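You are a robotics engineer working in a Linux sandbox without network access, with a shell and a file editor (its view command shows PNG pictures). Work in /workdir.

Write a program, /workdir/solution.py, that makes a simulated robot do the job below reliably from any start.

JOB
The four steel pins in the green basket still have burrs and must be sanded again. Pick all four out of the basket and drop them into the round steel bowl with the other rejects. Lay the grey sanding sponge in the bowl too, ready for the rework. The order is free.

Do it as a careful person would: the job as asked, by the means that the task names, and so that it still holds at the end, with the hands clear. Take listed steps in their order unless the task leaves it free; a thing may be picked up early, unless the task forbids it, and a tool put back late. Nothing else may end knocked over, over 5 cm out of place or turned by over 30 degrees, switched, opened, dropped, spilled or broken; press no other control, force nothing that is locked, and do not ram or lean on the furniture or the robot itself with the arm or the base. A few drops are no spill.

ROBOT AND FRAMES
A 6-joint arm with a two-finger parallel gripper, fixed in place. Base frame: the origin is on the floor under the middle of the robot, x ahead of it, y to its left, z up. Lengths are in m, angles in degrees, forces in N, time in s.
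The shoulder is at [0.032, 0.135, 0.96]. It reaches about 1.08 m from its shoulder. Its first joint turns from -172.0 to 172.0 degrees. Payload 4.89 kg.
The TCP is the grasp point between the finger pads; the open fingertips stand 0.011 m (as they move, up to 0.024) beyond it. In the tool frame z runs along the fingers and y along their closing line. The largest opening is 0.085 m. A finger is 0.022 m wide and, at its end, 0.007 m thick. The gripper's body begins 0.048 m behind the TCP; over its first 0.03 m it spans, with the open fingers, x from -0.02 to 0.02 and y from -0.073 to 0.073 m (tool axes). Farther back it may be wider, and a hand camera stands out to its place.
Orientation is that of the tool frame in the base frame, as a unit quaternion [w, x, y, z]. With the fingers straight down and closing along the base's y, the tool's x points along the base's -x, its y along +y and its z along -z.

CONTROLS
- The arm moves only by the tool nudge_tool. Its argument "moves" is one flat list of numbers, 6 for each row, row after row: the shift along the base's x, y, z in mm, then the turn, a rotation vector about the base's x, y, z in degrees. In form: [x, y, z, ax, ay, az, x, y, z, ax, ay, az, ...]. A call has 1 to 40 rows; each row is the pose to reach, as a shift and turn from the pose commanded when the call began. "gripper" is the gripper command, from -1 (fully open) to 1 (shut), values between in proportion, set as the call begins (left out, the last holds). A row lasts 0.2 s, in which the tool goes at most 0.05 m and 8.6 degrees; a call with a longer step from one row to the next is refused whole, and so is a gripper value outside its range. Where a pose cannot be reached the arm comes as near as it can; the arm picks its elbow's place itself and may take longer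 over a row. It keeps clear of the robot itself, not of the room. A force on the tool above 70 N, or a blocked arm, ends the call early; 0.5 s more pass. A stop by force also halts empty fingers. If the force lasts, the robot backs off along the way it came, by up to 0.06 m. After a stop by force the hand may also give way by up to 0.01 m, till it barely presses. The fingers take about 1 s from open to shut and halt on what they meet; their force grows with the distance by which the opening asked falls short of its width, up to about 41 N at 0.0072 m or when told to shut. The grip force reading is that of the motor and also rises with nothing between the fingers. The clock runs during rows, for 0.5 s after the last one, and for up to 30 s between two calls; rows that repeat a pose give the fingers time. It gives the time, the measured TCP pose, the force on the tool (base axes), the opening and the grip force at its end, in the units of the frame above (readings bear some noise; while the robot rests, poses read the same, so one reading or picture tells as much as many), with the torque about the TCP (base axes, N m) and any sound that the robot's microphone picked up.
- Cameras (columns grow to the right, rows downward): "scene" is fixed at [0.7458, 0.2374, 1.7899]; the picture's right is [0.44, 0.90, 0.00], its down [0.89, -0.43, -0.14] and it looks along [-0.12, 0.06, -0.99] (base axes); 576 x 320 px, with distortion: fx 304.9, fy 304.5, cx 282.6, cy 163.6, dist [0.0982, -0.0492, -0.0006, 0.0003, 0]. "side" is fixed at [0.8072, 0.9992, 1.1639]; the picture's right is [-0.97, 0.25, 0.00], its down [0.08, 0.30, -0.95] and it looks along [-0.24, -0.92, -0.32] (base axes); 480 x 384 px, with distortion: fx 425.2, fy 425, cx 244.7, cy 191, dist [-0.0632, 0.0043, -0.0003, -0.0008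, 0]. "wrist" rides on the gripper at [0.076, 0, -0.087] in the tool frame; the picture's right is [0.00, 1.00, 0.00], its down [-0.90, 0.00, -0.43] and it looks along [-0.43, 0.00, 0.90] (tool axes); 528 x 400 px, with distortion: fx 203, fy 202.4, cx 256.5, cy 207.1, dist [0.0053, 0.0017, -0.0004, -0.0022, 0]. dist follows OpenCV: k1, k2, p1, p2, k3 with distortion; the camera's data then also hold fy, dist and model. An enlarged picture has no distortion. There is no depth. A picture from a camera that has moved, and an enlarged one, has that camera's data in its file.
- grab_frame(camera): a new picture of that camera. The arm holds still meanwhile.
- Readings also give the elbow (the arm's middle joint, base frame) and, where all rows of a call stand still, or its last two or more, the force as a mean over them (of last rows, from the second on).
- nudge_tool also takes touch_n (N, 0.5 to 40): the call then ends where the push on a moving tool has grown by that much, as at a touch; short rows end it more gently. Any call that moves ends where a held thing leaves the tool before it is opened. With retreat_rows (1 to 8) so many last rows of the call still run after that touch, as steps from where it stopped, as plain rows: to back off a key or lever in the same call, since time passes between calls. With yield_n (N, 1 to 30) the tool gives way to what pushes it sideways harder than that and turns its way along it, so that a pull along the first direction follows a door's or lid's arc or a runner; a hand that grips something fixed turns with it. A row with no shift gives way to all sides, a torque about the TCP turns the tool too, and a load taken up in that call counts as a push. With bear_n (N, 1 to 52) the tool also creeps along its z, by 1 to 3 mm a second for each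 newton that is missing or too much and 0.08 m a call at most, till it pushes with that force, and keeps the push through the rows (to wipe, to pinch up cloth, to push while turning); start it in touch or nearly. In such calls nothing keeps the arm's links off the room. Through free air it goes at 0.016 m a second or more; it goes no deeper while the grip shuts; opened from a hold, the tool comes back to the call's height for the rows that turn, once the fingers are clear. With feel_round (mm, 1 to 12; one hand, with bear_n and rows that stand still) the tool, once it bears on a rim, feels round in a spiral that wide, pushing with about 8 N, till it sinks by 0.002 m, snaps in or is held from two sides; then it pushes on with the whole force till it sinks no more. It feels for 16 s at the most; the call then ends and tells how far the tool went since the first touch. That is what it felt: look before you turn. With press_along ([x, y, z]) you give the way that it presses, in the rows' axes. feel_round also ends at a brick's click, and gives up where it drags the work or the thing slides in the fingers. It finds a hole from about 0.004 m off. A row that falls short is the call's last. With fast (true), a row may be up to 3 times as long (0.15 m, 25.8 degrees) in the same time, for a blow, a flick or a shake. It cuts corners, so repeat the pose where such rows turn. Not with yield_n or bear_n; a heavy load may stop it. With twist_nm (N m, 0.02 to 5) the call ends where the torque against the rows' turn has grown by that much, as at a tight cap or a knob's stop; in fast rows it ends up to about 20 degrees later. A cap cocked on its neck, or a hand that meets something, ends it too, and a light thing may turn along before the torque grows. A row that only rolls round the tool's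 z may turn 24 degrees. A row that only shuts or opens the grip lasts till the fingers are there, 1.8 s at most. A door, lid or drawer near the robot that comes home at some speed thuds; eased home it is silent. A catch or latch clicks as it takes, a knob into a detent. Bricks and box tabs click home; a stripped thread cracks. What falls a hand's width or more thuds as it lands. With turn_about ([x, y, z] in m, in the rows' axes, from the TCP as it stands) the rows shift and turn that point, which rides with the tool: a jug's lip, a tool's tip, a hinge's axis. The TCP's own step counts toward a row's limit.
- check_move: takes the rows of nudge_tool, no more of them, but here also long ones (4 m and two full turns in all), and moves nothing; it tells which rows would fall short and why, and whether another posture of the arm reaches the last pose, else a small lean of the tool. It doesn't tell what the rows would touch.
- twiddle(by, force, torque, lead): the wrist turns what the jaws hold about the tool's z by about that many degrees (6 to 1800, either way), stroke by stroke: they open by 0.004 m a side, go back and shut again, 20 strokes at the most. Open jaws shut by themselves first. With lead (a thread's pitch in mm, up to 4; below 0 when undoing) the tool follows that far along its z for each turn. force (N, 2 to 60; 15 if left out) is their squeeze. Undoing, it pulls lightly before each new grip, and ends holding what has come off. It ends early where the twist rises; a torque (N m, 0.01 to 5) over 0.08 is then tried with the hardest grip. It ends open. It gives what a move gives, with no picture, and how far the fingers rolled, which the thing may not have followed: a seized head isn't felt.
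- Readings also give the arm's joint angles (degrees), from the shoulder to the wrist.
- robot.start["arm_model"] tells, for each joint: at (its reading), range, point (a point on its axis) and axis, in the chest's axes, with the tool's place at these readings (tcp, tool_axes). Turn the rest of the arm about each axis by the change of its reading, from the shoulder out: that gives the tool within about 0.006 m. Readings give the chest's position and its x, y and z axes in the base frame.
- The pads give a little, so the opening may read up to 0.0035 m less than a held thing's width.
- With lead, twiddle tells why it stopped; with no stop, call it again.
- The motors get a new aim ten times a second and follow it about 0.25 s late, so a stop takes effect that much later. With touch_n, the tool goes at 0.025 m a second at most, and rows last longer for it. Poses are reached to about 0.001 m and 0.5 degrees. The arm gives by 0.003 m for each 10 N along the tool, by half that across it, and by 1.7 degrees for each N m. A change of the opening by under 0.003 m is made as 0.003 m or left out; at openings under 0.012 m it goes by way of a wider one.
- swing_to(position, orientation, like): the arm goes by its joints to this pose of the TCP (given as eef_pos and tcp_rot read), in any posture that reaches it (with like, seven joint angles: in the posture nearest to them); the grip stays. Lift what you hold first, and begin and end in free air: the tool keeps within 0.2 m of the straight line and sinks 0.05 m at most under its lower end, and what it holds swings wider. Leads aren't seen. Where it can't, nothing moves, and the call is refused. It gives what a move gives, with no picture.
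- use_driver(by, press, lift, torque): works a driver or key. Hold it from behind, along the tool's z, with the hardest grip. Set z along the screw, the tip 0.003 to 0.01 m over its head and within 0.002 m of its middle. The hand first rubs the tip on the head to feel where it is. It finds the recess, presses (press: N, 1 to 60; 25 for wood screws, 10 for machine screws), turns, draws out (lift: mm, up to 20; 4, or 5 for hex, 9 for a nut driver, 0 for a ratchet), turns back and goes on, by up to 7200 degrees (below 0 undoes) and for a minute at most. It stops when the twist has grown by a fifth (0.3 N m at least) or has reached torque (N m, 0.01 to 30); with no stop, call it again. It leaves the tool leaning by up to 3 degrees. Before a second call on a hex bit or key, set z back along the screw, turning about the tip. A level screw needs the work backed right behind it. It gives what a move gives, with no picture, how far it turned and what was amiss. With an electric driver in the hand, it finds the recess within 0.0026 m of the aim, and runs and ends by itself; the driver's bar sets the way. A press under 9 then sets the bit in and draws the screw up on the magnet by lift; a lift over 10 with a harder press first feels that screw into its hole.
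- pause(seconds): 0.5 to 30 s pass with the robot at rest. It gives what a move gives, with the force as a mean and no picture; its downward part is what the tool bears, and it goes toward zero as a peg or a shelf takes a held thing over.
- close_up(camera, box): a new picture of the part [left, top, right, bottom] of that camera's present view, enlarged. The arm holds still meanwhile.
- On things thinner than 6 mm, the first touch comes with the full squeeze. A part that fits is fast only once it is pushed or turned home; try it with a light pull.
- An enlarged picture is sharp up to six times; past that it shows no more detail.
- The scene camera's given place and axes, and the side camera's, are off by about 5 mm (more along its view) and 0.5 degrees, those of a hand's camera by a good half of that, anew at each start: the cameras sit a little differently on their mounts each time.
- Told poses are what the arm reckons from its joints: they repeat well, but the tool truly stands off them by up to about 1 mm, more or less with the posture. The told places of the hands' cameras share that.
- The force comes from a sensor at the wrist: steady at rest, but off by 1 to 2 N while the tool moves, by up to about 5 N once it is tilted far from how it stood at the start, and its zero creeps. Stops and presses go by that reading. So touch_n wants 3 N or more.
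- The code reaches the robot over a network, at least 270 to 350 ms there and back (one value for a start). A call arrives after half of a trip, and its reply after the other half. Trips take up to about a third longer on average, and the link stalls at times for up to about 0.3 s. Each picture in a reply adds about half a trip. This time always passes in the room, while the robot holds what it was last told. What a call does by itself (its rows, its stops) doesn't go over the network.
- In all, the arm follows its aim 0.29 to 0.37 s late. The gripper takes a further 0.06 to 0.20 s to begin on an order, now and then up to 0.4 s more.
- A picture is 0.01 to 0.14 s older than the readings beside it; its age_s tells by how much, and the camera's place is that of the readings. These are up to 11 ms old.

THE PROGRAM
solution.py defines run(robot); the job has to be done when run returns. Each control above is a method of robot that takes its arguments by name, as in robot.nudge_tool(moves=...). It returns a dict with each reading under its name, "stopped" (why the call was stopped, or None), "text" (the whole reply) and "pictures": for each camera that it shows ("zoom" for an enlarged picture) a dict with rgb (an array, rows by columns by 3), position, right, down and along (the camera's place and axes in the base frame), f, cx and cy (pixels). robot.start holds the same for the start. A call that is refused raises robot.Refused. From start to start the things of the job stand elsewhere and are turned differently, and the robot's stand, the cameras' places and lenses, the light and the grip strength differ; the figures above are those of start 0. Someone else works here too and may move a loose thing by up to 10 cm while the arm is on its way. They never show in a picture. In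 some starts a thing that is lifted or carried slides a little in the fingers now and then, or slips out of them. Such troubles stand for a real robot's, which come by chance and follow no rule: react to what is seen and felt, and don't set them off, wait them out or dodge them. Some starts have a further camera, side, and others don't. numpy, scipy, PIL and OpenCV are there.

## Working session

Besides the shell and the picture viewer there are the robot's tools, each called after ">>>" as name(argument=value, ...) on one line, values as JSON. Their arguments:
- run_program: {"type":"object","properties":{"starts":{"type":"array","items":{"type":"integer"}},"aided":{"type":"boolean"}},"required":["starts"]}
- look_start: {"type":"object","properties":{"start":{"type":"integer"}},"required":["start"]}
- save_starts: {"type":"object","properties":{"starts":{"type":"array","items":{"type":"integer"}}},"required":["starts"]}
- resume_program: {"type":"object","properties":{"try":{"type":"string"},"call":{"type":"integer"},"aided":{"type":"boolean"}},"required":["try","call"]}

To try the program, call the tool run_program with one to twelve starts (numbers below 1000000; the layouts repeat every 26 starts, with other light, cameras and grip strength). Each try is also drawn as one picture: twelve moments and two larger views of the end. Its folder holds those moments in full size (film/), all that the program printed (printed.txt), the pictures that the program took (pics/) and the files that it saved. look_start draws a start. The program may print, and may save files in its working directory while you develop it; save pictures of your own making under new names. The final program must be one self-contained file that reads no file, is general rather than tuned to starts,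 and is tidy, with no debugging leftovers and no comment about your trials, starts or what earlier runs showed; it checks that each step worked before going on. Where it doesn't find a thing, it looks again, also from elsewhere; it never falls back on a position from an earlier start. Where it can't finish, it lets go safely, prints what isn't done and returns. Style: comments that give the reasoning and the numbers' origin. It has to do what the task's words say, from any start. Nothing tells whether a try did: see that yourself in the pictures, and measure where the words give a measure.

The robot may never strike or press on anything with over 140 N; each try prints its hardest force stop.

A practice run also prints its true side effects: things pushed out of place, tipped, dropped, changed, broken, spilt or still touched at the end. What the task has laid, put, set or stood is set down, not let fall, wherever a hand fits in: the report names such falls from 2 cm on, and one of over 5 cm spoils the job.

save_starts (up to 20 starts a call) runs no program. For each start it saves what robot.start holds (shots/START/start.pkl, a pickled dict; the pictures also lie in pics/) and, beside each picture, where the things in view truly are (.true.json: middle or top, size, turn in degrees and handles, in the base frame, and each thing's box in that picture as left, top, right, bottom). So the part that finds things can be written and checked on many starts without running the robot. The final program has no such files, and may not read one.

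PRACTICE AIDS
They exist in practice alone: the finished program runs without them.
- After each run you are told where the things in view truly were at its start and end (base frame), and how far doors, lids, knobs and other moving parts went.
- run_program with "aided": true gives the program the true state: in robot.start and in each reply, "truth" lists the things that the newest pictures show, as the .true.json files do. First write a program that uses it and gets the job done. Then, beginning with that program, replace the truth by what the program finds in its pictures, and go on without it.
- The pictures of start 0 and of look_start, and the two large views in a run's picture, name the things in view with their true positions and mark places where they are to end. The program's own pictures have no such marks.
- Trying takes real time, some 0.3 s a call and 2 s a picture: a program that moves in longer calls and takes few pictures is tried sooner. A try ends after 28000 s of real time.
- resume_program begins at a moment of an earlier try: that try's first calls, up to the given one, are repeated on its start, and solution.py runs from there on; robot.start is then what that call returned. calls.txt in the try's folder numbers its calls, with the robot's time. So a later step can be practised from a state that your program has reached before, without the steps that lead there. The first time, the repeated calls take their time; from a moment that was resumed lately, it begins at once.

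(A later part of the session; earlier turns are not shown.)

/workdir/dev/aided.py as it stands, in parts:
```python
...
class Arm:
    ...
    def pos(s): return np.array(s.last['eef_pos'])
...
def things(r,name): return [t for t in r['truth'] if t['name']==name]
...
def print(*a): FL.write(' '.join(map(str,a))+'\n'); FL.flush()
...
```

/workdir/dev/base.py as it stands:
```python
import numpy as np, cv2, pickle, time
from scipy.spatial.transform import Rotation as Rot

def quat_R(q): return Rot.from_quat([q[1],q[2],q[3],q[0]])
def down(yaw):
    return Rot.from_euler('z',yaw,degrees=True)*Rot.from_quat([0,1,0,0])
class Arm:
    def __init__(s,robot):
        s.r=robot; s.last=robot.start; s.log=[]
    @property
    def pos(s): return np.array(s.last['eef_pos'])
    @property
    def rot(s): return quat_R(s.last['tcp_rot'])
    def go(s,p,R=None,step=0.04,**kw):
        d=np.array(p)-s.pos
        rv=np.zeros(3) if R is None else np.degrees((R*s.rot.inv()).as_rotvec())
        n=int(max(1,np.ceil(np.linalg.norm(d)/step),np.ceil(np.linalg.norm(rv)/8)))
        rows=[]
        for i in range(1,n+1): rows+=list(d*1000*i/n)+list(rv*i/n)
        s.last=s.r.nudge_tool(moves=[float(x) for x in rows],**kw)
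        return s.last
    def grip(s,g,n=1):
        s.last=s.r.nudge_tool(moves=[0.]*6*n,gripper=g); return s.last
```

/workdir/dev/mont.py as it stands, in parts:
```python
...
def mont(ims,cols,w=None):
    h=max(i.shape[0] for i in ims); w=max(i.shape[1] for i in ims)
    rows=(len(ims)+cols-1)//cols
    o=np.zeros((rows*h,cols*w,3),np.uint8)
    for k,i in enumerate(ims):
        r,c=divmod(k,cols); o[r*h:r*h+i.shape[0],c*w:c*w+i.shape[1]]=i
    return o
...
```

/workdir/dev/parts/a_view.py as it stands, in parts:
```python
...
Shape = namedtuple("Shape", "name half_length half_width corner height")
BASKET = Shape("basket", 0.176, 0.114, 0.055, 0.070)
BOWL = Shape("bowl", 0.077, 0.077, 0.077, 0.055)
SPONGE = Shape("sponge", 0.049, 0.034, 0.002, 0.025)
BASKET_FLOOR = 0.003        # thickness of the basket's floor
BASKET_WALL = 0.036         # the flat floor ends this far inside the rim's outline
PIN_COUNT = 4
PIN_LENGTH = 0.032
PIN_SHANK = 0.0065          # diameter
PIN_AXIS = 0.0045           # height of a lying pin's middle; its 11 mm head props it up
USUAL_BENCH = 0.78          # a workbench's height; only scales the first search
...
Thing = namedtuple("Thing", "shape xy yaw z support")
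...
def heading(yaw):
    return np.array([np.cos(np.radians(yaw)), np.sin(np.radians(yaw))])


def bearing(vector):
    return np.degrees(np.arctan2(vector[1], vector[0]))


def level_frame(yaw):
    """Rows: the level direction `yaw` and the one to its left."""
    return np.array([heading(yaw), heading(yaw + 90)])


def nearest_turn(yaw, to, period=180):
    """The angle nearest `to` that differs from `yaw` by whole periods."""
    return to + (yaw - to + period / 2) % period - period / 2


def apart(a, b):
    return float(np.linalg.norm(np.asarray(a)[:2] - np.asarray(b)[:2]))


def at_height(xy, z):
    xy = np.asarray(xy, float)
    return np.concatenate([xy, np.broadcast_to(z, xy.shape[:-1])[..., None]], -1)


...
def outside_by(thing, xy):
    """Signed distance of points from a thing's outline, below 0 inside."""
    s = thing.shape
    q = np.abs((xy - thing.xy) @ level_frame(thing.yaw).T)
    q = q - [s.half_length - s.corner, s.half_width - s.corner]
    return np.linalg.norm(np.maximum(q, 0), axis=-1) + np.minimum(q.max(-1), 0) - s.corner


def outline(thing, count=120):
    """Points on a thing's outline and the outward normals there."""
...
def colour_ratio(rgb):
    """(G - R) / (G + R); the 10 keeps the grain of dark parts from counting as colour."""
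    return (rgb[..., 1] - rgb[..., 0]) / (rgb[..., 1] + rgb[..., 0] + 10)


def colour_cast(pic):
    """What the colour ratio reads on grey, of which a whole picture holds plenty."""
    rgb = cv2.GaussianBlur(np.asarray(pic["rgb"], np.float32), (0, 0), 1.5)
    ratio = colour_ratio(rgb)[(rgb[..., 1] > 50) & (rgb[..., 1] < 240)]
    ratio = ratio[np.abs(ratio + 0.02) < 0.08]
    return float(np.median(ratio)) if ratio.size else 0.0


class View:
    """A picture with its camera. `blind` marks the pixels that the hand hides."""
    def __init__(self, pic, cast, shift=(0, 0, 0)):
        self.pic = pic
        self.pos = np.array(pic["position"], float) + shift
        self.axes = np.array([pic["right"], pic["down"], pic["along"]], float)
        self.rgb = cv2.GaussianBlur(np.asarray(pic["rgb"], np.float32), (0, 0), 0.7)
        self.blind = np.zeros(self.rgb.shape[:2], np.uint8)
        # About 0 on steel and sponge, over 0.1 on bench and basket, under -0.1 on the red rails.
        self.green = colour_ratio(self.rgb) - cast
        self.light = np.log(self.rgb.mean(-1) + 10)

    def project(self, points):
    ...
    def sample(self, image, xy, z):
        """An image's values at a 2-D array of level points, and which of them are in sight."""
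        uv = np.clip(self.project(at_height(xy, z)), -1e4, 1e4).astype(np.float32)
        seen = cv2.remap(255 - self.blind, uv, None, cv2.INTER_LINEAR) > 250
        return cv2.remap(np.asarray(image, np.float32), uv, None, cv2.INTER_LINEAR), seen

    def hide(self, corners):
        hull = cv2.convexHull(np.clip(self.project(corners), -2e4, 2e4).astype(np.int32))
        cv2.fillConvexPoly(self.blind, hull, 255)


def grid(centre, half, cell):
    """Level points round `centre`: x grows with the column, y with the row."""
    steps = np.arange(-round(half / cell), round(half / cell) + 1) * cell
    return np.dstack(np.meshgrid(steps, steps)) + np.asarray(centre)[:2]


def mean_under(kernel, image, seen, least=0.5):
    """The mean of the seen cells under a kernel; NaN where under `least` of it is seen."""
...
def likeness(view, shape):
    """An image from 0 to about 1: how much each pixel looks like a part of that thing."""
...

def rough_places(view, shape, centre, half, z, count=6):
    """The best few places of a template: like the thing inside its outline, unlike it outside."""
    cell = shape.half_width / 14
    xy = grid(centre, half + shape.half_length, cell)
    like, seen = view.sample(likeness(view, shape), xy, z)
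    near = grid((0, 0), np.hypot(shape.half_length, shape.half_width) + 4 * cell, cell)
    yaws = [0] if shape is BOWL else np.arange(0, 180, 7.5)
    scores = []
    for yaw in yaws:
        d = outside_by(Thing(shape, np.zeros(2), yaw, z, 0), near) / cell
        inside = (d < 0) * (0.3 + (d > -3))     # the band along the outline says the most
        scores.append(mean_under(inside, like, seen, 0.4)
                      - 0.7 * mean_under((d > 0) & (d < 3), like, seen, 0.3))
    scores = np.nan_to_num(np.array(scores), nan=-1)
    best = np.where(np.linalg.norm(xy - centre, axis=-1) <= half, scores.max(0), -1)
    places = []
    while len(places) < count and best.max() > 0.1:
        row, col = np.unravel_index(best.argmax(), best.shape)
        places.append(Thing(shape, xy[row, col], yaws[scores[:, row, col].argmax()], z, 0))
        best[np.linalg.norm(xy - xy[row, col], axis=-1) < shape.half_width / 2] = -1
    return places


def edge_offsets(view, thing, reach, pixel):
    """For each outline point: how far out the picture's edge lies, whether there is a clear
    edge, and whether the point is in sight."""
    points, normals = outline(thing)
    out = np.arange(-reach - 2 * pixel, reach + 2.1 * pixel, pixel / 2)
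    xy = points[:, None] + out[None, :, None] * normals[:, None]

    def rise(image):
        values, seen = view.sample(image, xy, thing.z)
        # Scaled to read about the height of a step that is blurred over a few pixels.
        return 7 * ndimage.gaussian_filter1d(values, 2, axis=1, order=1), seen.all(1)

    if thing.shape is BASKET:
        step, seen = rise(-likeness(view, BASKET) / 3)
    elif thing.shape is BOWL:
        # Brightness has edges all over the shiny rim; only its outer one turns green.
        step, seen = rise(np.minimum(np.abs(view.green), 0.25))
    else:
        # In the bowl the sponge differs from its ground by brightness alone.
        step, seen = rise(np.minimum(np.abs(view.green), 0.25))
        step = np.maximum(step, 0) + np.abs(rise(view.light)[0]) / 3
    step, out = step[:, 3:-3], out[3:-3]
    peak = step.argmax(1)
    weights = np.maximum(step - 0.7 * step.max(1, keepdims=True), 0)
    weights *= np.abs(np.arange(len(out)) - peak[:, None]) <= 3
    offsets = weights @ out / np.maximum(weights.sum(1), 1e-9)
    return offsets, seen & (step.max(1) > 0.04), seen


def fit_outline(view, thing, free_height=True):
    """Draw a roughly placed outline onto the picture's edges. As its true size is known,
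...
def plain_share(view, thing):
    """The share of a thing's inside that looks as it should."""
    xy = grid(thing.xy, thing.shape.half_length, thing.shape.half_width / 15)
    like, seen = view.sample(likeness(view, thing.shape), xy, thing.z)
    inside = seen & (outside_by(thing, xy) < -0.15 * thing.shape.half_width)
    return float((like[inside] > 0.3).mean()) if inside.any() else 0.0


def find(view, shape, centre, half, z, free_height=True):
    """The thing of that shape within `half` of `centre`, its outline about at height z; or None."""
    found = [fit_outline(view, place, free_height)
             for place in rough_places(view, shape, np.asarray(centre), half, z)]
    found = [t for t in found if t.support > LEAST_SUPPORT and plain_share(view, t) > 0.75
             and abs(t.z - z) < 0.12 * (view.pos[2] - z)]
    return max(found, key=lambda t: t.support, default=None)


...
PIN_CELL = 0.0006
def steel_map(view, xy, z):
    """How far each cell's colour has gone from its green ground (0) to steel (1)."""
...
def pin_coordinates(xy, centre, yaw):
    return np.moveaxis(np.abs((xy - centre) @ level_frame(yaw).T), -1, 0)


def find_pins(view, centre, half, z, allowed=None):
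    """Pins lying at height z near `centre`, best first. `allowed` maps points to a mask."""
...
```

```bash
cd /workdir; python3 - <<'E'
p='dev/parts/a_view.py'; s=open(p).read()
a=s.index('def rough_places'); b=s.index('def edge_offsets')
s=s[:a]+'''def contrast(thing, xy, mean):
    """How much more a thing's inside looks like it than a band round it does. `mean` averages
    the likeness under a mask over the points xy. The blurred outline itself is left out."""
    d = outside_by(thing, xy) / thing.shape.half_width
    margin = 0.2 if thing.shape is SPONGE else 0.03
    inside = (d < -margin) * (0.3 + (d > -0.2 - margin))
    return mean(inside) - mean((d > 0.03) & (d < 0.2 + margin))


def rough_places(view, shape, centre, half, z, count=5):
    """The few places within `half` of `centre` where the thing's contrast is highest."""
    cell = shape.half_width / 12
    xy = grid(centre, half + shape.half_length, cell)
    like, seen = view.sample(likeness(view, shape), xy, z)
    near = grid((0, 0), np.hypot(shape.half_length, shape.half_width) + 5 * cell, cell)
    yaws = [0] if shape is BOWL else np.arange(0, 180, 7.5)
    scores = np.nan_to_num([contrast(Thing(shape, np.zeros(2), yaw, z, 0), near,
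                                     lambda mask: mean_under(mask, like, seen, 0.35))
                            for yaw in yaws], nan=-1)
    best = np.where(np.linalg.norm(xy - centre, axis=-1) <= half, scores.max(0), -1)
    places = []
    while len(places) < count and best.max() > 0.15:
        row, col = np.unravel_index(best.argmax(), best.shape)
        yaw = yaws[scores[:, row, col].argmax()]
        places.append((best[row, col], Thing(shape, xy[row, col], yaw, z, 0)))
        best[np.linalg.norm(xy - xy[row, col], axis=-1) < shape.half_width / 2] = -1
    return places


'''+s[b:]
a=s.index('    def rise(image):'); b=s.index('    step, out = step[:, 3:-3]')
s=s[:a]+'''    rgb, seen = view.sample(view.rgb, xy, thing.z)
    seen = seen.all(1)
    level = rgb.mean(-1)

    def rise(values):
        # Relative to the brightness there, and about the height of a step a few pixels wide.
        slope = ndimage.gaussian_filter1d(values, 2, axis=1, order=1)
        return 7 * slope / (level.mean(1, keepdims=True) + 10)

    # Differences, unlike ratios, put a blurred edge where it is.
    colour = np.abs(rgb[..., 1] - rgb[..., 0] - view.cast * (rgb[..., 1] + rgb[..., 0]))
    if thing.shape is BASKET:
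        step = rise(-rgb[..., 1])
    elif thing.shape is BOWL:
        # Brightness has edges all over the shiny rim; only its outer one turns green.
        step = rise(colour)
    else:
        # In the bowl the sponge differs from its ground by brightness alone.
        step = np.maximum(rise(colour), 0) + np.abs(rise(level)) / 2
'''+s[b:]
s=s.replace("seen & (step.max(1) > 0.04), seen","seen & (step.max(1) > 0.07), seen")
s=s.replace("""        self.pic = pic
""","""        self.pic, self.cast = pic, cast
""")
a=s.index('def find(view'); b=s.index('# ---',a)
s=s[:a]+'''def find(view, shape, centre, half, z):
    """The thing of that shape within `half` of `centre`, its outline about at height z; or None."""
    found = []
    for score, place in rough_places(view, shape, np.asarray(centre), half, z):
        thing = fit_outline(view, place)
        if (thing.support > 0.5 and plain_share(view, thing) > 0.75
                and abs(thing.z - z) < 0.12 * (view.pos[2] - z)):
            found.append((score * thing.support, thing))
    return max(found, key=lambda f: f[0])[1] if found else None


'''+s[b:]
open(p,'w').write(s)
E
cat > dev/t4.py <<'E'
import sys,pickle,json,glob,time; sys.path.insert(0,'dev'); sys.path.insert(0,'dev/parts')
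from a_view import *; import a_view as A; from mont import mont
np.set_printoptions(precision=2,suppress=True,linewidth=170)
res={}
for sd in sorted(glob.glob('shots/*')):
    d=pickle.load(open(f'{sd}/start.pkl','rb'))
    t=json.load(open(f'{sd}/pics/000_scene.true.json'))['things']
    b=np.array([x for x in t if x['name']=='steel bowl'][0]['centre'][:2])-[.725,.173]
    pic=d['pictures']['scene']; v=View(pic,colour_cast(pic))
    for sh,tr in ((BASKET,(.655,.493)),(BOWL,(.725,.173)),(SPONGE,(.903,.023))):
        c=[(sc,fit_outline(v,p)) for sc,p in rough_places(v,sh,np.array([.6,.3]),.7,.78+sh.height)]
        good=[x for x in c if apart(x[1].xy,b+tr)<.04]; bad=[x for x in c if apart(x[1].xy,b+tr)>=.04 and plain_share(v,x[1])>.75 and abs(x[1].z-.78-sh.height)<.11]
        if not good: print(sd,sh.name,'NONE'); continue
        sc,g=max(good,key=lambda x:x[1].support*x[0]); bs,bb=max(bad,key=lambda x:x[1].support*x[0],default=(0,g._replace(support=0)))
        res.setdefault(sh.name,[]).append([apart(g.xy,b+tr)*1000,(g.z-sh.height-.78)*1000,sc,g.support,plain_share(v,g),bs,bb.support,bs*bb.support,bs*bb.support/sc/g.support])
        if bs*bb.support/sc/g.support>.7: print(sd,sh.name,'rival',bb.xy-b,bs,bb.support,sc,g.support)
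print('err z score support plain badscore badsup badprod ratio')
for k,v in res.items(): print(k,len(v)); print(np.percentile(v,[0,50,100],axis=0))
E
python3 dev/t4.py
```

```text
shots/31 bowl rival [0.03 0.55] 0.84650135 0.8 0.83948475 0.8416666666666667
err z score support plain badscore badsup badprod ratio
basket 40
[[  2.51 -16.63   0.59   0.76   1.     0.     0.     0.     0.  ]
 [  6.88  -2.53   0.67   0.9    1.     0.43   0.49   0.21   0.35]
 [ 13.41  11.89   0.84   0.96   1.     0.69   0.63   0.33   0.55]]
bowl 40
[[ 3.15 16.4   0.75  0.76  1.    0.41  0.26  0.14  0.14]
 [10.48 29.43  0.83  0.82  1.    0.54  0.4   0.22  0.31]
 [28.27 43.82  0.99  1.    1.    0.85  0.8   0.68  0.96]]
sponge 40
[[ 2.65 13.09  0.96  0.83  0.93  0.    0.    0.    0.  ]
 [14.68 32.73  0.99  0.99  0.99  0.6   0.52  0.34  0.35]
 [37.37 56.03  1.    1.    1.    0.86  0.79  0.66  0.68]]
```

```bash
cd /workdir; cat > dev/t5.py <<'E'
import sys,pickle,json,glob,time; sys.path.insert(0,'dev'); sys.path.insert(0,'dev/parts')
from a_view import *; import a_view as A; from mont import mont
np.set_printoptions(precision=1,suppress=True,linewidth=170)
ims=[]
for s in (31,39,13):
    pic=pickle.load(open(f'shots/{s}/start.pkl','rb'))['pictures']['scene']; v=View(pic,colour_cast(pic))
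    ims.append(pic['rgb'][:,:,::-1])
cv2.imwrite('dev/v.png',mont(ims,3))
for f in sorted(glob.glob('runs/005*/log.pkl')):
    L=pickle.load(open(f,'rb')); cast=colour_cast(L[0]['pic']); o=''
    for tag,sh,name in (('bowlhigh',BOWL,'steel bowl'),('bowl',BOWL,'steel bowl'),('baskethigh',BASKET,'green basket'),('sponge',SPONGE,'sanding sponge'),('spongenear',SPONGE,'sanding sponge'),('end',SPONGE,'sanding sponge')):
        l=[l for l in L if l['tag']==tag][0]; v=View(l['pic'],cast); v.blind[228:]=255
        b=np.array([x for x in L[0]['truth'] if x['name']=='steel bowl'][0]['centre'][:2])-[.725,.173]
        tr=b+{BASKET:(.655,.493),BOWL:(.725,.173),SPONGE:(.903,.023) if tag!='end' else (.725,.173)}[sh]
        z=.78+sh.height+(.021 if tag=='end' else 0)
        t=find(v,sh,tr+[.02,.02],.1,z)
        o+=f'|{tag[:7]} '+(f'{(t.xy-tr)*1000} z{(t.z-z)*1000:.1f} s{t.support:.2f}' if t else 'None')
    print(o)
E
python3 dev/t5.py
```

```text
|bowlhig [0.2 2.7] z6.1 s0.85|bowl [-0.   2.8] z2.5 s0.81|basketh [1.3 1.8] z-1.6 s0.80|sponge [-0.5  2.5] z1.1 s1.00|spongen [-3.1 -2.8] z0.3 s0.94|end [-2.2  0.7] z-1.0 s0.98
|bowlhig [-2.5 -2. ] z15.2 s0.82|bowl [-1.8 -0.8] z11.1 s0.79|basketh [-2.7 -4.2] z7.1 s0.81|sponge [-3.3 -1.5] z11.2 s1.00|spongen [-0.9 -5.7] z9.4 s0.92|end [ 1.  -2.6] z8.5 s1.00
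|bowlhig [-1.2  4.1] z15.2 s0.83|bowl [-1.6  4.7] z11.3 s0.79|basketh [-0.6  3.4] z7.5 s0.85|sponge [-2.1  4.4] z10.6 s1.00|spongen [-5.1 -4. ] z9.5 s0.93|end [-3.4 -0.8] z8.8 s0.99
|bowlhig [0.3 5.4] z6.7 s0.82|bowl [1.  5.1] z2.7 s0.80|basketh [0.8 4.2] z-1.2 s0.82|sponge [-0.6  4.7] z2.9 s1.00|spongen [-4.8 -3.7] z1.1 s0.92|end [-4.5  0.6] z0.6 s0.99
|bowlhig [ 1.4 -2.3] z11.7 s0.83|bowl [ 1.3 -2.7] z8.0 s0.79|basketh [ 1.8 -4.1] z3.8 s0.81|sponge [ 0.9 -2.9] z6.8 s1.00|spongen [ 2.3 -4.6] z6.0 s0.92|end [ 3.1 -0.7] z5.6 s1.00
|bowlhig [-0.5  2.4] z7.3 s0.83|bowl [-0.7  1.9] z3.3 s0.80|basketh [1.1 3.2] z-0.1 s0.95|sponge [-1.9  1.8] z2.9 s1.00|spongen [-3.  -4.4] z1.5 s0.94|end [-1.9 -1.2] z1.8 s1.00
|bowlhig [ 1.  -0.8] z11.0 s0.84|bowl [ 1.1 -0.8] z7.3 s0.79|basketh [ 1.5 -2.8] z3.0 s0.84|sponge [ 0.2 -1.1] z6.6 s1.00|spongen [-0.1 -3.1] z5.3 s0.92|end [2.4 0.9] z3.9 s0.86
|bowlhig [ 4.9 -2.9] z6.0 s0.85|bowl [ 4.  -2.2] z2.3 s0.79|basketh [ 5.  -4.4] z-1.9 s0.81|sponge [ 3.7 -3.1] z1.3 s1.00|spongen [ 1.1 -2.2] z0.3 s0.92|end [2.6 2. ] z-1.2 s1.00
|bowlhig [ 3.6 -1.6] z0.6 s0.84|bowl [ 3.4 -1.5] z-3.0 s0.80|basketh [ 4.8 -3.2] z-6.6 s0.84|sponge [ 2.5 -1.8] z-3.3 s1.00|spongen [ 1.9 -2. ] z-4.8 s0.92|end [3.5 1.5] z-6.3 s1.00
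|bowlhig [ 1.6 -2. ] z7.4 s0.83|bowl [ 1.8 -1.4] z3.5 s0.79|basketh [ 2.  -4.1] z-0.1 s0.84|sponge [ 0.4 -2. ] z3.4 s1.00|spongen [ 0.7 -3.7] z1.4 s0.92|end [ 2.1 -0.3] z0.8 s1.00
|bowlhig [-6.8 -3.1] z7.6 s0.83|bowl [-6.  -2.4] z3.9 s0.78|basketh [-5.4 -3.6] z-1.7 s0.82|sponge [-6.9 -3. ] z2.1 s1.00|spongen [-0.3 -8.6] z1.3 s0.94|end [ 2.1 -5.5] z1.6 s1.00
|bowlhig [-1.5 -1.1] z5.0 s0.82|bowl [-1.3 -1. ] z1.2 s0.80|basketh [-1.2 -2.4] z-2.8 s0.84|sponge [-2.3 -1. ] z1.0 s1.00|spongen [-0.4 -4.8] z-0.6 s0.93|end [ 0.8 -2.1] z-0.9 s1.00
```

View /workdir/dev/v.png

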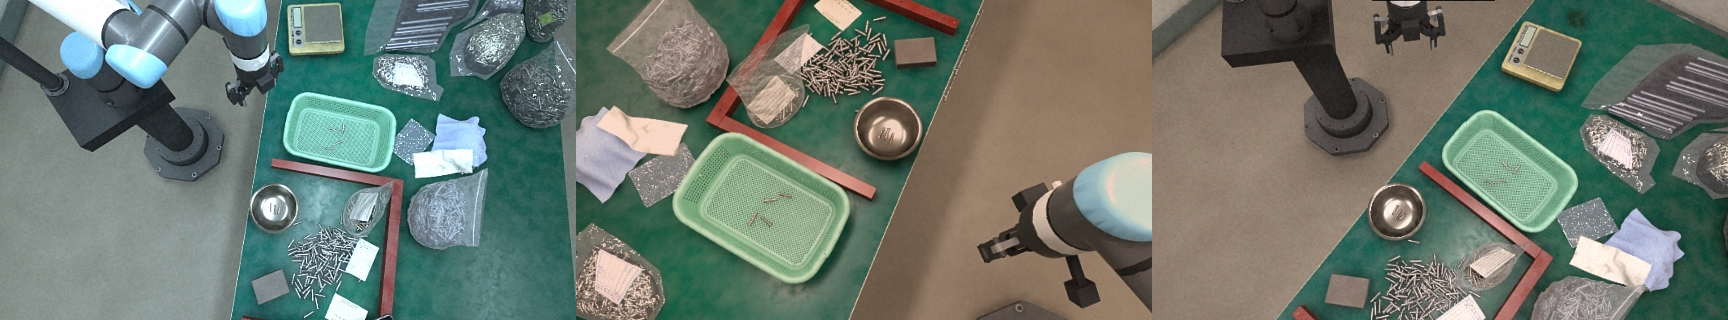

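```bash
cd /workdir; cat dev/base.py > solution.py; cat >> solution.py <<'E'
def cmd(w): return float(np.clip(1-2*w/0.085,-1,1))
def run(robot):
    a=Arm(robot)
    for p in ([0.7,0.3,1.0],[0.72,0.6,1.1],[0.72,0.6,0.97],[1.0,0.13,0.81],[0.1,0.0,0.9]):
        r=robot.check_move(moves=[*((np.array(p)-a.pos)*1000).tolist(),0,0,0]); print({k:v for k,v in r.items() if k not in('truth',)})
    r=robot.check_move(moves=[0,0,0,0,0,100,0,0,0,0,0,230]); print({k:v for k,v in r.items() if k not in('truth',)})
    r=a.go([0.72,0.6,1.1]); print(r['stopped'],r['eef_pos'],r['tcp_rot'],r['text'][:200])
    sp=[0.938,0.13]
    a.go([0.76,0.28,1.0]); a.go([*sp,0.92],down(72.6)); a.go([*sp,0.807])
    for w in [0.06,0.055,0.05,0.045,0.04,0.035]:
        r=a.grip(cmd(w)); print(w,r['opening'],r['gripper_force'],r['wrist_force'][2],end=' | ')
    a.go([*sp,0.86]); robot.grab_frame(camera='wrist'); a.go([*sp,0.807]); r=a.grip(-1); a.go([*sp,0.9]); robot.grab_frame(camera='wrist')
E
```

```text
(no output)
```

>>> run_program(starts=[3], aided=true)

```text
start 3: the program ran to its end; ended at 33 s after 22 calls; force stops 0; side effects: none; picture: runs/007_start3/film.png
truly, at the start (base frame, m): finished pin middle [0.71, 0.554, 0.787], turned 53.0 degrees; steel bowl middle [0.76, 0.28, 0.809], turned -45.0 degrees; finished pin middle [0.709, 0.586, 0.787], turned -104.0 degrees; finished pin middle [0.668, 0.612, 0.787], turned 30.0 degrees; finished pin middle [0.683, 0.637, 0.787], turned -47.0 degrees; sanding sponge middle [0.938, 0.13, 0.793]; rejected pin middle [0.748, 0.272, 0.788], turned -37.0 degrees; rejected pin middle [0.761, 0.278, 0.788], turned 140.0 degrees; rejected pin middle [0.77, 0.289, 0.788], turned -51.0 degrees
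truly, at the end (base frame, m): finished pin middle [0.71, 0.554, 0.787], turned 53.0 degrees; steel bowl middle [0.76, 0.28, 0.809], turned -45.0 degrees; finished pin middle [0.709, 0.586, 0.787], turned -104.0 degrees; finished pin middle [0.668, 0.612, 0.787], turned 30.0 degrees; finished pin middle [0.683, 0.637, 0.787], turned -47.0 degrees; sanding sponge middle [0.938, 0.13, 0.793]; rough pin middle [0.964, 0.197, 0.784], turned 128.0 degrees; rough pin middle [0.992, 0.193, 0.784], turned -2.0 degrees; rough pin middle [1.004, 0.184, 0.784], turned 170.0 degrees; rough pin middle [0.987, 0.205, 0.784], turned 173.0 degrees; rough pin middle [0.973, 0.226, 0.784], turned -116.0 degrees; rough pin middle [0.954, 0.233, 0.784], turned -34.0 degrees; rough pin middle [0.931, 0.239, 0.784], turned 54.0 degrees; rough pin middle [1.014, 0.211, 0.784], turned 92.0 degrees; rough pin middle [0.994, 0.225, 0.784], turned 125.0 degrees; rough pin middle [0.949, 0.244, 0.789], turned -59.0 degrees
the tool turned by [21.0, -21.0, 0.0] degrees about the base axes)', 'would fall short': 'row 1 (row 1: joint 3 at its end (1 is at the shoulder); short by 0.071 m and 0.0 degrees; no clear posture reaches the last pose from here; it does with the tool turned by [21.0, -21.0, 0.0] degrees about the base axes)', 'pictures': {}}
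{'stopped': None, 'text': 'would fall short: row 1 (row 1: joint 3 at its end (1 is at the shoulder); short by 0.004 m and 0.0 degrees; no clear posture reaches the last pose from here; it does with the tool turned by [11.0, -11.0, 0.0] degrees about the base axes)', 'would fall short': 'row 1 (row 1: joint 3 at its end (1 is at the shoulder); short by 0.004 m and 0.0 degrees; no clear posture reaches the last pose from here; it does with the tool turned by [11.0, -11.0, 0.0] degrees about the base axes)', 'pictures': {}}
{'stopped': None, 'text': 'would fall short: row 1 (row 1: joint 3 at its end (1 is at the shoulder); short by 0.036 m and 0.0 degrees; no clear posture reaches the last pose from here; it does with the tool turned by [21.0, -21.0, 0.0] degrees about the base axes)', 'would fall short': 'row 1 (row 1: joint 3 at its end (1 is at the shoulder); short by 0.036 m and 0.0 degrees; no clear posture reaches the last pose from here; it does with the tool turned by [21.0, -21.0, 0.0] degrees about the base axes)', 'pictures': {}}
{'stopped': None, 'text': "would fall short: row 1 (row 1: the arm would meet the robot's body; short by 0.16 m and 0.0 degrees; no clear posture reaches the last pose from here)", 'would fall short': "row 1 (row 1: the arm would meet the robot's body; short by 0.16 m and 0.0 degrees; no clear posture reaches the last pose from here)", 'pictures': {}}
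{'stopped': None, 'text': 'would fall short: row 2 (row 2: joint 6 at its end (1 is at the shoulder); short by 0.002 m and 55.0 degrees; another posture of the arm reaches the last pose)', 'would fall short': 'row 2 (row 2: joint 6 at its end (1 is at the shoulder); short by 0.002 m and 55.0 degrees; another posture of the arm reaches the last pose)', 'pictures': {}}
None [0.6972, 0.5355, 1.1049] [0.003, 0.0, 1.0, 0.003] clock: 5.5
eef_pos: [0.6972, 0.5355, 1.1049]
tcp_rot: [0.003, 0.0, 1.0, 0.003]
wrist_force: [0.6, 0.3, 0.0]
wrist_torque: [-0.05, 0.07, 0.0]
opening: 0.0851
gripper_force: 0.0
joint angles: [30.7, 60.
0.06 0.0611 3.3 2.6 | 0.055 0.0544 4.4 3.7 | 0.05 0.0506 5.5 4.4 | 0.045 0.0454 6.4 5.3 | 0.04 0.0413 7.0 6.0 | 0.035 0.0378 8.3 6.4 |
```

```bash
cd /workdir; cat runs/007_start3/printed.txt | cut -c1-600
```

```text
{'stopped': None, 'text': 'every row is in reach', 'every row is in reach': '', 'pictures': {}}
{'stopped': None, 'text': 'would fall short: row 1 (row 1: joint 3 at its end (1 is at the shoulder); short by 0.071 m and 0.0 degrees; no clear posture reaches the last pose from here; it does with the tool turned by [21.0, -21.0, 0.0] degrees about the base axes)', 'would fall short': 'row 1 (row 1: joint 3 at its end (1 is at the shoulder); short by 0.071 m and 0.0 degrees; no clear posture reaches the last pose from here; it does with the tool turned by [21.0, -21.0, 0.0] degrees about the base axes)', 'pictures': {}}
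{'stopped': None, 'text': 'would fall short: row 1 (row 1: joint 3 at its end (1 is at the shoulder); short by 0.004 m and 0.0 degrees; no clear posture reaches the last pose from here; it does with the tool turned by [11.0, -11.0, 0.0] degrees about the base axes)', 'would fall short': 'row 1 (row 1: joint 3 at its end (1 is at the shoulder); short by 0.004 m and 0.0 degrees; no clear posture reaches the last pose from here; it does with the tool turned by [11.0, -11.0, 0.0] degrees about the base axes)', 'pictures': {}}
{'stopped': None, 'text': 'would fall short: row 1 (row 1: joint 3 at its end (1 is at the shoulder); short by 0.036 m and 0.0 degrees; no clear posture reaches the last pose from here; it does with the tool turned by [21.0, -21.0, 0.0] degrees about the base axes)', 'would fall short': 'row 1 (row 1: joint 3 at its end (1 is at the shoulder); short by 0.036 m and 0.0 degrees; no clear posture reaches the last pose from here; it does with the tool turned by [21.0, -21.0, 0.0] degrees about the base axes)', 'pictures': {}}
{'stopped': None, 'text': "would fall short: row 1 (row 1: the arm would meet the robot's body; short by 0.16 m and 0.0 degrees; no clear posture reaches the last pose from here)", 'would fall short': "row 1 (row 1: the arm would meet the robot's body; short by 0.16 m and 0.0 degrees; no clear posture reaches the last pose from here)", 'pictures': {}}
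{'stopped': None, 'text': 'would fall short: row 2 (row 2: joint 6 at its end (1 is at the shoulder); short by 0.002 m and 55.0 degrees; another posture of the arm reaches the last pose)', 'would fall short': 'row 2 (row 2: joint 6 at its end (1 is at the shoulder); short by 0.002 m and 55.0 degrees; another posture of the arm reaches the last pose)', 'pictures': {}}
None [0.6972, 0.5355, 1.1049] [0.003, 0.0, 1.0, 0.003] clock: 5.5
eef_pos: [0.6972, 0.5355, 1.1049]
tcp_rot: [0.003, 0.0, 1.0, 0.003]
wrist_force: [0.6, 0.3, 0.0]
wrist_torque: [-0.05, 0.07, 0.0]
opening: 0.0851
gripper_force: 0.0
joint angles: [30.7, 60.
0.06 0.0611 3.3 2.6 | 0.055 0.0544 4.4 3.7 | 0.05 0.0506 5.5 4.4 | 0.045 0.0454 6.4 5.3 | 0.04 0.0413 7.0 6.0 | 0.035 0.0378 8.3 6.4 | 
```

```bash
cd /workdir; python3 - <<'E'
p='dev/parts/a_view.py'; s=open(p).read()
s=s.replace('BOWL = Shape("bowl", 0.077, 0.077, 0.077, 0.055)','BOWL = Shape("bowl", 0.078, 0.078, 0.078, 0.055)')
s=s.replace('''BASKET_FLOOR = 0.003        # thickness of the basket's floor
BASKET_WALL = 0.036         # the flat floor ends this far inside the rim's outline
''','''# Sections through their walls: (distance inside the outline, height over the foot).
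WALLS = {BASKET: [(0, 0.066), (0.004, 0.073), (0.011, 0.073), (0.015, 0.066), (0.033, 0.010),
                  (0.040, 0.004)],
         BOWL: [(0, 0.055), (0.008, 0.058), (0.011, 0.040), (0.018, 0.022), (0.030, 0.008),
                (0.042, 0.002)]}
FLOOR = 0.003               # thickness of the basket's floor, and of the bowl's
RAIL_HEIGHT = 0.037         # the red rails on the bench
''')
s=s.replace('''    ratio = ratio[np.abs(ratio + 0.02) < 0.08]
    return float(np.median(ratio)) if ratio.size else 0.0
''','''    cast = -0.02
    for window in (0.08, 0.05, 0.05):
        grey = ratio[np.abs(ratio - cast) < window]
        cast = float(np.median(grey)) if grey.size else cast
    return cast
''')
s=s.replace('''        self.green = colour_ratio(self.rgb) - cast
''','''        self.green = colour_ratio(self.rgb) - cast
        self.green[self.rgb[..., 2] > 1.1 * self.rgb[..., 1] + 10] = 0     # blue isn't green
''')
s=s.replace('''    return offsets, seen & (step''','''    if thing.shape is not BASKET:
        offsets -= pixel / 2        # pale things bleed about that far into the dark bench
    return offsets, seen & (step''')
s=s.replace("thing.shape is","thing.shape is")
open(p,'w').write(s)
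E
cat > dev/parts/b_job.py <<'E'


# --------------------------------------------------------------------------------------
# The hand and how it may take hold
# --------------------------------------------------------------------------------------
WIDEST = 0.085
CAMERA = np.array([0.076, 0.0, -0.087])     # in the tool frame
FINGERS_DOWN = Rotation.from_quat([0, 1, 0, 0])
UPRIGHT = (0.0, 0.0)
AMPLE = 0.003               # a gap that covers the errors of sight and of the arm

# The TCP's place; the yaw toward which the hand's camera looks (the fingers close across
# it); and a level rotation vector that then leans the whole hand.
Pose = namedtuple("Pose", "xyz yaw lean")
# `cost` is how much gap we would give up to avoid that grasp; `width` is the span gripped.
Grasp = namedtuple("Grasp", "cost pose opening width")


def leaning(lean):
    return Rotation.from_rotvec([*lean, 0], degrees=True)


def lean_toward(yaw, angle):
    """The lean that points the fingers `angle` off the vertical, toward `yaw`."""
    return tuple(angle * heading(yaw - 90))


def attitude(pose):
    return leaning(pose.lean) * Rotation.from_euler("z", pose.yaw, degrees=True) * FINGERS_DOWN


def advanced(pose, by):
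    """The pose that far on along the fingers."""
    return pose._replace(xyz=pose.xyz + attitude(pose).apply([0, 0, by]))


def backed_to(pose, z):
    """The pose on the fingers' line that has the TCP at height z."""
    return advanced(pose, (z - pose.xyz[2]) / attitude(pose).apply([0, 0, 1])[2])


def between(a, b, share):
    return Pose(*(np.add(p, share * np.subtract(q, p)) for p, q in zip(a, b)))


def tip_reach(opening):
    """The fingertips swing out from 0.011 beyond the TCP when open to 0.024 when shut."""
    return 0.024 - 0.013 * (opening / WIDEST) ** 2


def hand_profile(opening):
    """Rows: distance back from the fingertips, half size along the tool's x and along its y.
    In order: pads, their holders, knuckles, links, and the body with its camera."""
    half = opening / 2
    links = max(0.067, half + 0.032)
    return np.array([(0, 0.011, half + 0.007), (0.005, 0.011, half + 0.007),
                     (0.007, 0.011, half + 0.0135), (0.038, 0.012, half + 0.0135),
                     (0.047, 0.015, half + 0.031), (0.094, 0.020, links), (0.100, 0.100, links)])


def gap(grasp, obstacles):
    """About the least distance from the open hand to the points; below 0 if they collide.
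    The hand only widens toward the wrist, so this also holds on its way in."""
    q = attitude(grasp.pose).inv().apply(obstacles - grasp.pose.xyz)
    back = tip_reach(grasp.opening) - q[:, 2]
    at, x, y = hand_profile(grasp.opening).T
    return np.max([np.abs(q[:, 0]) - np.interp(back, at, x),
                   np.abs(q[:, 1]) - np.interp(back, at, y), -back], axis=0).min(initial=1.0)


def hand_yaws(yaw, place):
    """(cost, yaw) for the two ways round. The wrist's range is centred on the line from the
    robot to the place, and ends 175 degrees off it."""
    middle = bearing(place)
    near = nearest_turn(yaw, middle)
    far = nearest_turn(near + 180, middle, 360)
    return [(0.0, near)] + [(0.0005, far)] * int(abs(far - middle) < 150)


def pads_on_floor(yaw, lean, opening):
    """The TCP's offset from a lying pin's foot when the open fingers' lowest corner is on the
    floor and the part of the pads at the pin's height is centred on it."""
    turn = attitude(Pose(None, yaw, lean))
    tip = tip_reach(opening)
    corners = itertools.product((-0.011, 0.011), (-opening / 2 - 0.007, opening / 2 + 0.007), [tip])
    lowest = turn.apply(list(corners))[:, 2].min()
    pad = turn.apply(list(itertools.product(np.linspace(-0.011, 0.011, 23), [0],
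                                            tip - np.linspace(0, 0.012, 13))))
    at_pin = np.abs(pad[:, 2] - lowest - PIN_AXIS) < 0.0015
    return -np.append(pad[at_pin, :2].mean(0), lowest)


def pin_grasps(pin, floor):
    """Ways to take a pin. Across the shank with the hand upright is surest. Beside a wall the
    hand must lean away or take the pin by its ends. It leans only about the closing line,
    which keeps both fingertips on the floor; the small outward lean just adds reach."""
    ways = ((0.0, 0, PIN_SHANK, (0.019, 0.014)), (0.003, 90, PIN_LENGTH, (0.044, 0.039)))
    for way_cost, turn, width, openings in ways:
        for (yaw_cost, yaw), opening in itertools.product(hand_yaws(pin.yaw + turn, pin.xy), openings):
            leans = [(abs(angle) * 7e-5, lean_toward(yaw, angle))
                     for angle in (0, 15, -15, 30, -30, 45, -45)]
            play = (opening - width) / 2 - 0.003
            for lean_cost, lean in leans + [(0.003, lean_toward(bearing(pin.xy), 7))]:
                xyz = at_height(pin.xy, floor) + pads_on_floor(yaw, lean, opening)
                # Leaning pads meet the pin with a corner only, which must not miss its ends.
                slides = (0,) if turn and any(lean) else (0, 0.002, -0.002, 0.004, -0.004, 0.008, -0.008)
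                for shift in itertools.product(slides, (0, play, -play)):
                    cost = (way_cost + yaw_cost + lean_cost + 0.15 * (openings[0] - opening)
                            + 0.25 * np.abs(shift).sum())
                    pose = Pose(xyz + at_height(shift @ level_frame(yaw), 0), yaw, lean)
                    yield Grasp(cost, pose, opening, width)


def sponge_grasps(sponge):
    """Ways to take the sponge. Only its width fits the hand. With the TCP 2 mm over its top the
    pads end 8 mm over its underside, clear of whatever it will be laid on."""
    for (yaw_cost, yaw), angle, opening, along, across, up in itertools.product(
            hand_yaws(sponge.yaw, sponge.xy), (0, 6, 12), (WIDEST, 0.078),
            (0, 0.01, -0.01, 0.02, -0.02), (0, 0.003, -0.003), (0, 0.005)):
        cost = (yaw_cost + 2e-4 * angle + 0.1 * (WIDEST - opening + abs(along))
                + 0.3 * (abs(across) + up))
        xyz = at_height(sponge.xy + (along, across) @ level_frame(yaw), sponge.z + 0.002 + up)
        yield Grasp(cost, Pose(xyz, yaw, lean_toward(bearing(sponge.xy), angle)), opening,
                    2 * SPONGE.half_width)


def best_grasp(grasps, obstacles, in_reach=lambda pose: True):
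    """(merit, grasp) with the best balance of gap and cost; grasp is None if none is in reach."""
    merit, best, reach = -np.inf, None, {}
    for grasp in sorted(grasps, key=lambda g: g.cost):
        if AMPLE - grasp.cost <= merit:
            break
        value = min(gap(grasp, obstacles), AMPLE) - grasp.cost
        if value > merit:
            key = grasp.pose.yaw, grasp.pose.lean
            if key not in reach:
                reach[key] = in_reach(grasp.pose)
            if reach[key]:
                merit, best = value, grasp
    return merit, best


def wall_points(thing):
    """Points about 3 mm apart on the wall of the basket or the bowl."""
    points, normals = outline(thing, 360)
    corners = np.array(WALLS[thing.shape])
    section = np.concatenate([np.linspace(a, b, int(apart(a, b) / 0.003) + 2)
                              for a, b in itertools.pairwise(corners)])
    foot = thing.z - thing.shape.height
    return np.concatenate([at_height(points - inset * normals, foot + height)
                           for inset, height in section])


def rail_points(view, centre, bench):
    """Points on top of the red rails. Only right over a rail do both the place of its top and
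    that of its foot show red."""
    xy = grid(centre, 0.12, 0.003)
    red = [view.sample(view.green, xy, z)[0] < -0.12 for z in (bench + 0.005, bench + RAIL_HEIGHT)]
    return at_height(xy[ndimage.binary_opening(red[0] & red[1], np.ones((3, 3)))], bench + RAIL_HEIGHT)


def pin_points(pins, floor):
    """Points on the backs of lying pins; which end has the head isn't known."""
    shank = itertools.product(np.linspace(-0.016, 0.016, 9), (-0.003, 0.003))
    heads = itertools.product((-0.015, 0.015), (-0.005, 0.005))
    local = np.array([*shank, *heads])
    return np.concatenate([np.zeros((0, 3))] + [
        at_height(pin.xy + local @ level_frame(pin.yaw), floor + 0.008) for pin in pins])


# --------------------------------------------------------------------------------------
# The arm and its cameras
# --------------------------------------------------------------------------------------
class Setback(Exception):
    """A step didn't work; its text says how."""


class Slip(Setback):
    """What was held has left the fingers."""


class Arm:
    def __init__(self, robot):
        self.robot = robot
        self.reading = robot.start
        self.casts = {name: colour_cast(pic) for name, pic in robot.start["pictures"].items()}
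        self.camera_shift = np.zeros(3)     # true less told place of the hand's camera, tool frame

    @property
    def pose(self):
        xyz = np.array(self.reading["eef_pos"], float)
        turn = Rotation.from_quat(np.roll(self.reading["tcp_rot"], -1))
        fingers = turn.apply([0, 0, 1])
        lean = lean_toward(bearing(fingers), np.degrees(np.arccos(np.clip(-fingers[2], -1, 1))))
        yaw = bearing((leaning(lean).inv() * turn).apply([-1, 0, 0]))
        return Pose(xyz, nearest_turn(yaw, bearing(xyz), 360), lean)

    @property
    def opening(self):
        return self.reading["opening"]

    def rows_to(self, goal, step):
        """Rows along the straight way, at most `step` and 8 degrees long, that start and end
        gently. The last is repeated, so the arm is at rest for a picture."""
        here = self.pose
        turn = abs(goal.yaw - here.yaw) + apart(goal.lean, here.lean)
        full = max(np.linalg.norm(goal.xyz - here.xyz) / step, turn / 8)
        count = int(np.ceil(full)) + 2
        pace = np.minimum(np.minimum(np.arange(count) + 1, count - np.arange(count)), 3)
        rows, last = [], np.zeros(3)
        for share in np.cumsum(pace) / pace.sum():
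            pose = between(here, goal, share)
            vector = (attitude(pose) * attitude(here).inv()).as_rotvec(degrees=True)
            if np.linalg.norm(vector - last) > 180:     # past half a turn: keep the sense
                vector *= 1 - 360 / np.linalg.norm(vector)
            last = vector
            rows.append([*(1000 * (pose.xyz - here.xyz)), *vector])
        return np.array(rows + rows[-1:])

    def in_reach(self, goal):
        rows = self.rows_to(goal, 0.05)
        reply = self.robot.check_move(moves=rows[::-4][::-1].ravel().tolist())
        return "fall short" not in reply["text"]

    def move(self, goal, step=0.04, **options):
        """Go straight to a pose. Returns whether something stopped the arm on the way."""
        rows = self.rows_to(goal, step)
        if len(rows) > 40:
            return (self.move(between(self.pose, goal, 0.5), step, **options)
                    or self.move(goal, step, **options))
        self.reading = self.robot.nudge_tool(moves=rows.ravel().tolist(), **options)
        if "left the tool" in (self.reading["stopped"] or ""):
            raise Slip("it slipped out of the fingers")
        return bool(self.reading["stopped"])

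    def go(self, goal, step=0.04):
        """A move through free air, checked to have arrived."""
        for _ in range(2):
            if self.move(goal, step):
                raise Setback("the arm was stopped on its way")
            if np.linalg.norm(self.pose.xyz - goal.xyz) < 0.004:
                return
        raise Setback("the arm fell short of its goal")

    def feel(self, goal, slow=0.02):
        """Go to a pose, stopping at a touch; returns whether there was one. The last stretch is
        made at 10 mm/s with the least force that the sensor's noise allows."""
        distance = np.linalg.norm(goal.xyz - self.pose.xyz)
        if distance > slow and self.move(between(goal, self.pose, slow / distance), 0.005, touch_n=5):
            return True
        return slow > 0 and self.move(goal, 0.002, touch_n=3)

    def grip(self, opening):
        command = float(np.clip(1 - 2 * opening / WIDEST, -1, 1))
        self.reading = self.robot.nudge_tool(moves=[0.0] * 6, gripper=command)

    def pause(self, seconds):
        self.reading = self.robot.pause(seconds=seconds)

    def hand_view(self, pic, held=()):
        """A picture of the hand's camera, its mount corrected and the hand blanked out, as are
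        the corners `held` (tool frame)."""
        pose = self.pose
        turn = attitude(pose)
        view = View(pic, self.casts["wrist"], turn.apply(self.camera_shift))
        margin = 0.003 if self.camera_shift.any() else 0.008
        rings = [[(i * (x + margin), j * (y + margin), tip_reach(self.opening) + 0.002 - back)
                  for i in (-1, 1) for j in (-1, 1)] for back, x, y in hand_profile(self.opening)[:-1]]
        for corners in [a + b for a, b in itertools.pairwise(rings)] + [list(held)] * bool(len(held)):
            view.hide(pose.xyz + turn.apply(corners))
        return view

    def picture(self, camera="wrist", held=()):
        pic = self.robot.grab_frame(camera=camera)["pictures"][camera]
        return self.hand_view(pic, held) if camera == "wrist" else View(pic, self.casts[camera])

    def close_up(self, whole, points):
        """The part of the hand's present picture `whole` that holds the points, enlarged."""
        uv = whole.project(points)
        size = np.array(whole.rgb.shape[1::-1])
        low = np.clip(uv.min(0), 0, size - 40)
        box = np.round([*low, *np.clip(uv.max(0), low + 40, size)]).astype(int)
        return self.hand_view(self.robot.close_up(camera="wrist", box=box.tolist())["pictures"]["zoom"])


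# --------------------------------------------------------------------------------------
# The job
# --------------------------------------------------------------------------------------
TRAVEL = 0.118      # TCP over the bench: fingertips and pin pass 2 cm over the basket's rim
NEAR = 0.205        # camera over the thing for a close look: the TCP is then at travel height
FAR = 0.36          # the same for an overview; the fingertips stay over the 0.22 m tall bags
STRAY = 0.16        # search radius round a thing's last place: 0.1 for being moved, and a margin
SLIM = 0.019        # opening at which the fingers hide least and are ready for a pin
SQUEEZE = 0.052     # opening for the 68 mm sponge: about 5 N, from which it springs back


def circle(centre, radius, z):
    return at_height(centre + radius * heading(np.arange(0, 360, 30)).T, z)


class Job:
    def __init__(self, robot):
        self.arm = Arm(robot)
        self.bench = USUAL_BENCH
        self.bench_felt = False
        self.things = {}            # the latest sight of each shape
        self.taken_at = None        # the grasp by which something is held
        self.watch = []             # the bench as it was before any pin was lifted
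        self.bowl_before = None     # the bowl's inside before the pin now on its way
        self.pins_in = 0
        self.pins_fell_in = 0
        self.sponge_in = False

    # ---- moving ----

    def rise(self):
        """Back out along the fingers, up to travel height."""
        here = self.arm.pose
        if here.xyz[2] < self.bench + TRAVEL - 0.008:
            self.arm.go(backed_to(here, self.bench + TRAVEL), 0.025)

    def travel(self, goal):
        self.rise()
        self.arm.go(goal, 0.03 if self.taken_at else 0.045)

    def hover(self, target, height, yaw=None):
        """Bring the camera `height` over a point. It sees from 20 degrees behind the vertical
        to the fingertips, 30 ahead, so the point is put 5 degrees ahead. Where the arm is too
        short for that, hand and camera swing about the point toward the robot."""
        outward = bearing(target)
        yaw = outward if yaw is None else nearest_turn(yaw, outward)
        offset = at_height((CAMERA[0] - height * np.tan(np.radians(5))) * heading(yaw),
                           height + CAMERA[2])
        for angle in range(0, 41, 8):
            lean = lean_toward(outward, angle)
            xyz = target + leaning(lean).apply(offset)
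            xyz[2] = max(xyz[2], self.bench + TRAVEL)
            if self.arm.in_reach(Pose(xyz, yaw, lean)):
                return self.travel(Pose(xyz, yaw, lean))
        raise Setback("a place is out of the arm's reach")

    # ---- finding ----

    def standing(self, shape, xy):
        return at_height(xy, self.bench + shape.height)

    def sight(self, shape, xy, yaw=None):
        """Look from straight above at a thing thought to be near xy, following it if it is
        elsewhere. Returns the enlarged view, or None if it isn't there."""
        height = 0.29 if shape is BASKET else NEAR      # so the basket's 0.23 m width fits in
        target = self.standing(shape, xy)
        for _ in range(3):
            self.hover(target, height, yaw)
            whole = self.arm.picture()
            thing = find(whole, shape, target[:2], STRAY, target[2])
            if thing is None:
                return None
            target, off = at_height(thing.xy, thing.z), apart(thing.xy, target)
            if shape is BASKET:
                # The picture is wide, not deep, so the basket should lie across it.
                askew = abs(nearest_turn(thing.yaw + 90 - self.arm.pose.yaw, 0))
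                yaw, off = thing.yaw + 90, off + 0.002 * askew
            if off < 0.03:
                break
        points, normals = outline(thing)
        view = self.arm.close_up(whole, at_height(points + 0.012 * normals, thing.z))
        finer = fit_outline(view, thing)
        self.things[shape] = finer if finer.support > 0.5 else thing
        return view

    def leads(self, shape):
        """Rough sightings to follow up: from above the last place, in the fixed cameras with the
        arm drawn back, and then from above places all over the reach."""
        z = self.bench + shape.height
        if shape in self.things:
            yield self.things[shape]
            self.hover(self.standing(shape, self.things[shape].xy), FAR)
            yield find(self.arm.picture(), shape, self.things[shape].xy, 0.35, z)
        for side in (40, -10):
            self.travel(Pose(at_height(0.42 * heading(side), self.bench + FAR), side, UPRIGHT))
            for camera in sorted(set(self.arm.casts) - {"wrist"}):
                yield find(self.arm.picture(camera), shape, *WORKSPACE, z)
        for radius, side in [(0.65, -20), (0.65, 25), (0.65, 70), (0.9, 50), (0.9, 20), (0.9, -10)]:
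            self.hover(self.standing(shape, radius * heading(side)), FAR)
            yield find(self.arm.picture(), shape, radius * heading(side), 0.35, z)

    def locate(self, shape):
        """Find a thing exactly; returns the enlarged view of it."""
        for lead in self.leads(shape):
            view = lead and self.sight(shape, lead.xy, lead.yaw + 90 if shape is BASKET else None)
            if view:
                return view
        raise Setback(f"the {shape.name} wasn't found")

    def first_look(self):
        pic = self.arm.robot.start["pictures"]["scene"]
        view = View(pic, self.arm.casts["scene"])
        for shape in (BASKET, BOWL, SPONGE):
            thing = find(view, shape, *WORKSPACE, self.bench + shape.height)
            if thing:
                self.things[shape] = thing
        if BASKET in self.things:       # the largest outline tells its distance best
            self.bench = self.things[BASKET].z - BASKET.height

    def calibrate(self):
        """The hand's camera sits some mm off its told place, as much as a pin is wide. That
        error turns with the hand and the bowl doesn't, so three looks at the bowl give it."""
        for _ in range(3):
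            self.locate(BOWL)
            self.bench = self.things[BOWL].z - BOWL.height
            terms, seen = [], []
            for turn in (0, -75, 75):
                bowl = self.things[BOWL]
                if self.sight(BOWL, bowl.xy, bearing(bowl.xy) + turn):
                    terms.append(np.hstack([np.eye(2), -attitude(self.arm.pose).as_matrix()[:2, :2]]))
                    seen.append(self.things[BOWL].xy)
            if len(seen) == 3:
                terms, seen = np.concatenate(terms), np.concatenate(seen)
                solved = np.linalg.lstsq(terms, seen, rcond=None)[0]
                if np.abs(terms @ solved - seen).max() < 0.0012:    # else it was moved meanwhile
                    self.arm.camera_shift[:2] += solved[2:]
                    self.things[BOWL] = self.things[BOWL]._replace(xy=solved[:2])
                    self.bench = self.things[BOWL].z - BOWL.height
                    return
        print("the hand's camera couldn't be calibrated; going on with its told place")

    def learn_height(self, error):
        """Heights so far came from the camera, whose own height no look can check. A touch
        has shown them to be `error` too low."""
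        self.bench += error
        self.arm.camera_shift[2] -= error
        self.things = {shape: t._replace(z=t.z + error) for shape, t in self.things.items()}
        for view in [v for _, _, v in self.watch] + [self.bowl_before[0]]:
            view.pos[2] += error
        self.bench_felt = True

    def obstacles(self, view, near):
        points = np.concatenate([wall_points(self.things[BASKET]), wall_points(self.things[BOWL]),
                                 rail_points(view, near, self.bench)])
        return points[np.linalg.norm(points[:, :2] - near, axis=1) < 0.16]

    # ---- pins ----

    def pins_in_basket(self):
        view = self.locate(BASKET)
        basket = self.things[BASKET]
        # On the walls the holes let the rails and other things show through.
        pins = find_pins(view, basket.xy, 0.17, self.bench + FLOOR + PIN_AXIS,
                         lambda xy: outside_by(basket, xy) < -0.02)
        return [pin for pin in pins if pin.score > 0.4]

    def bench_views(self):
        """Enlarged views of the bench round the way from basket to bowl, where a pin that slips
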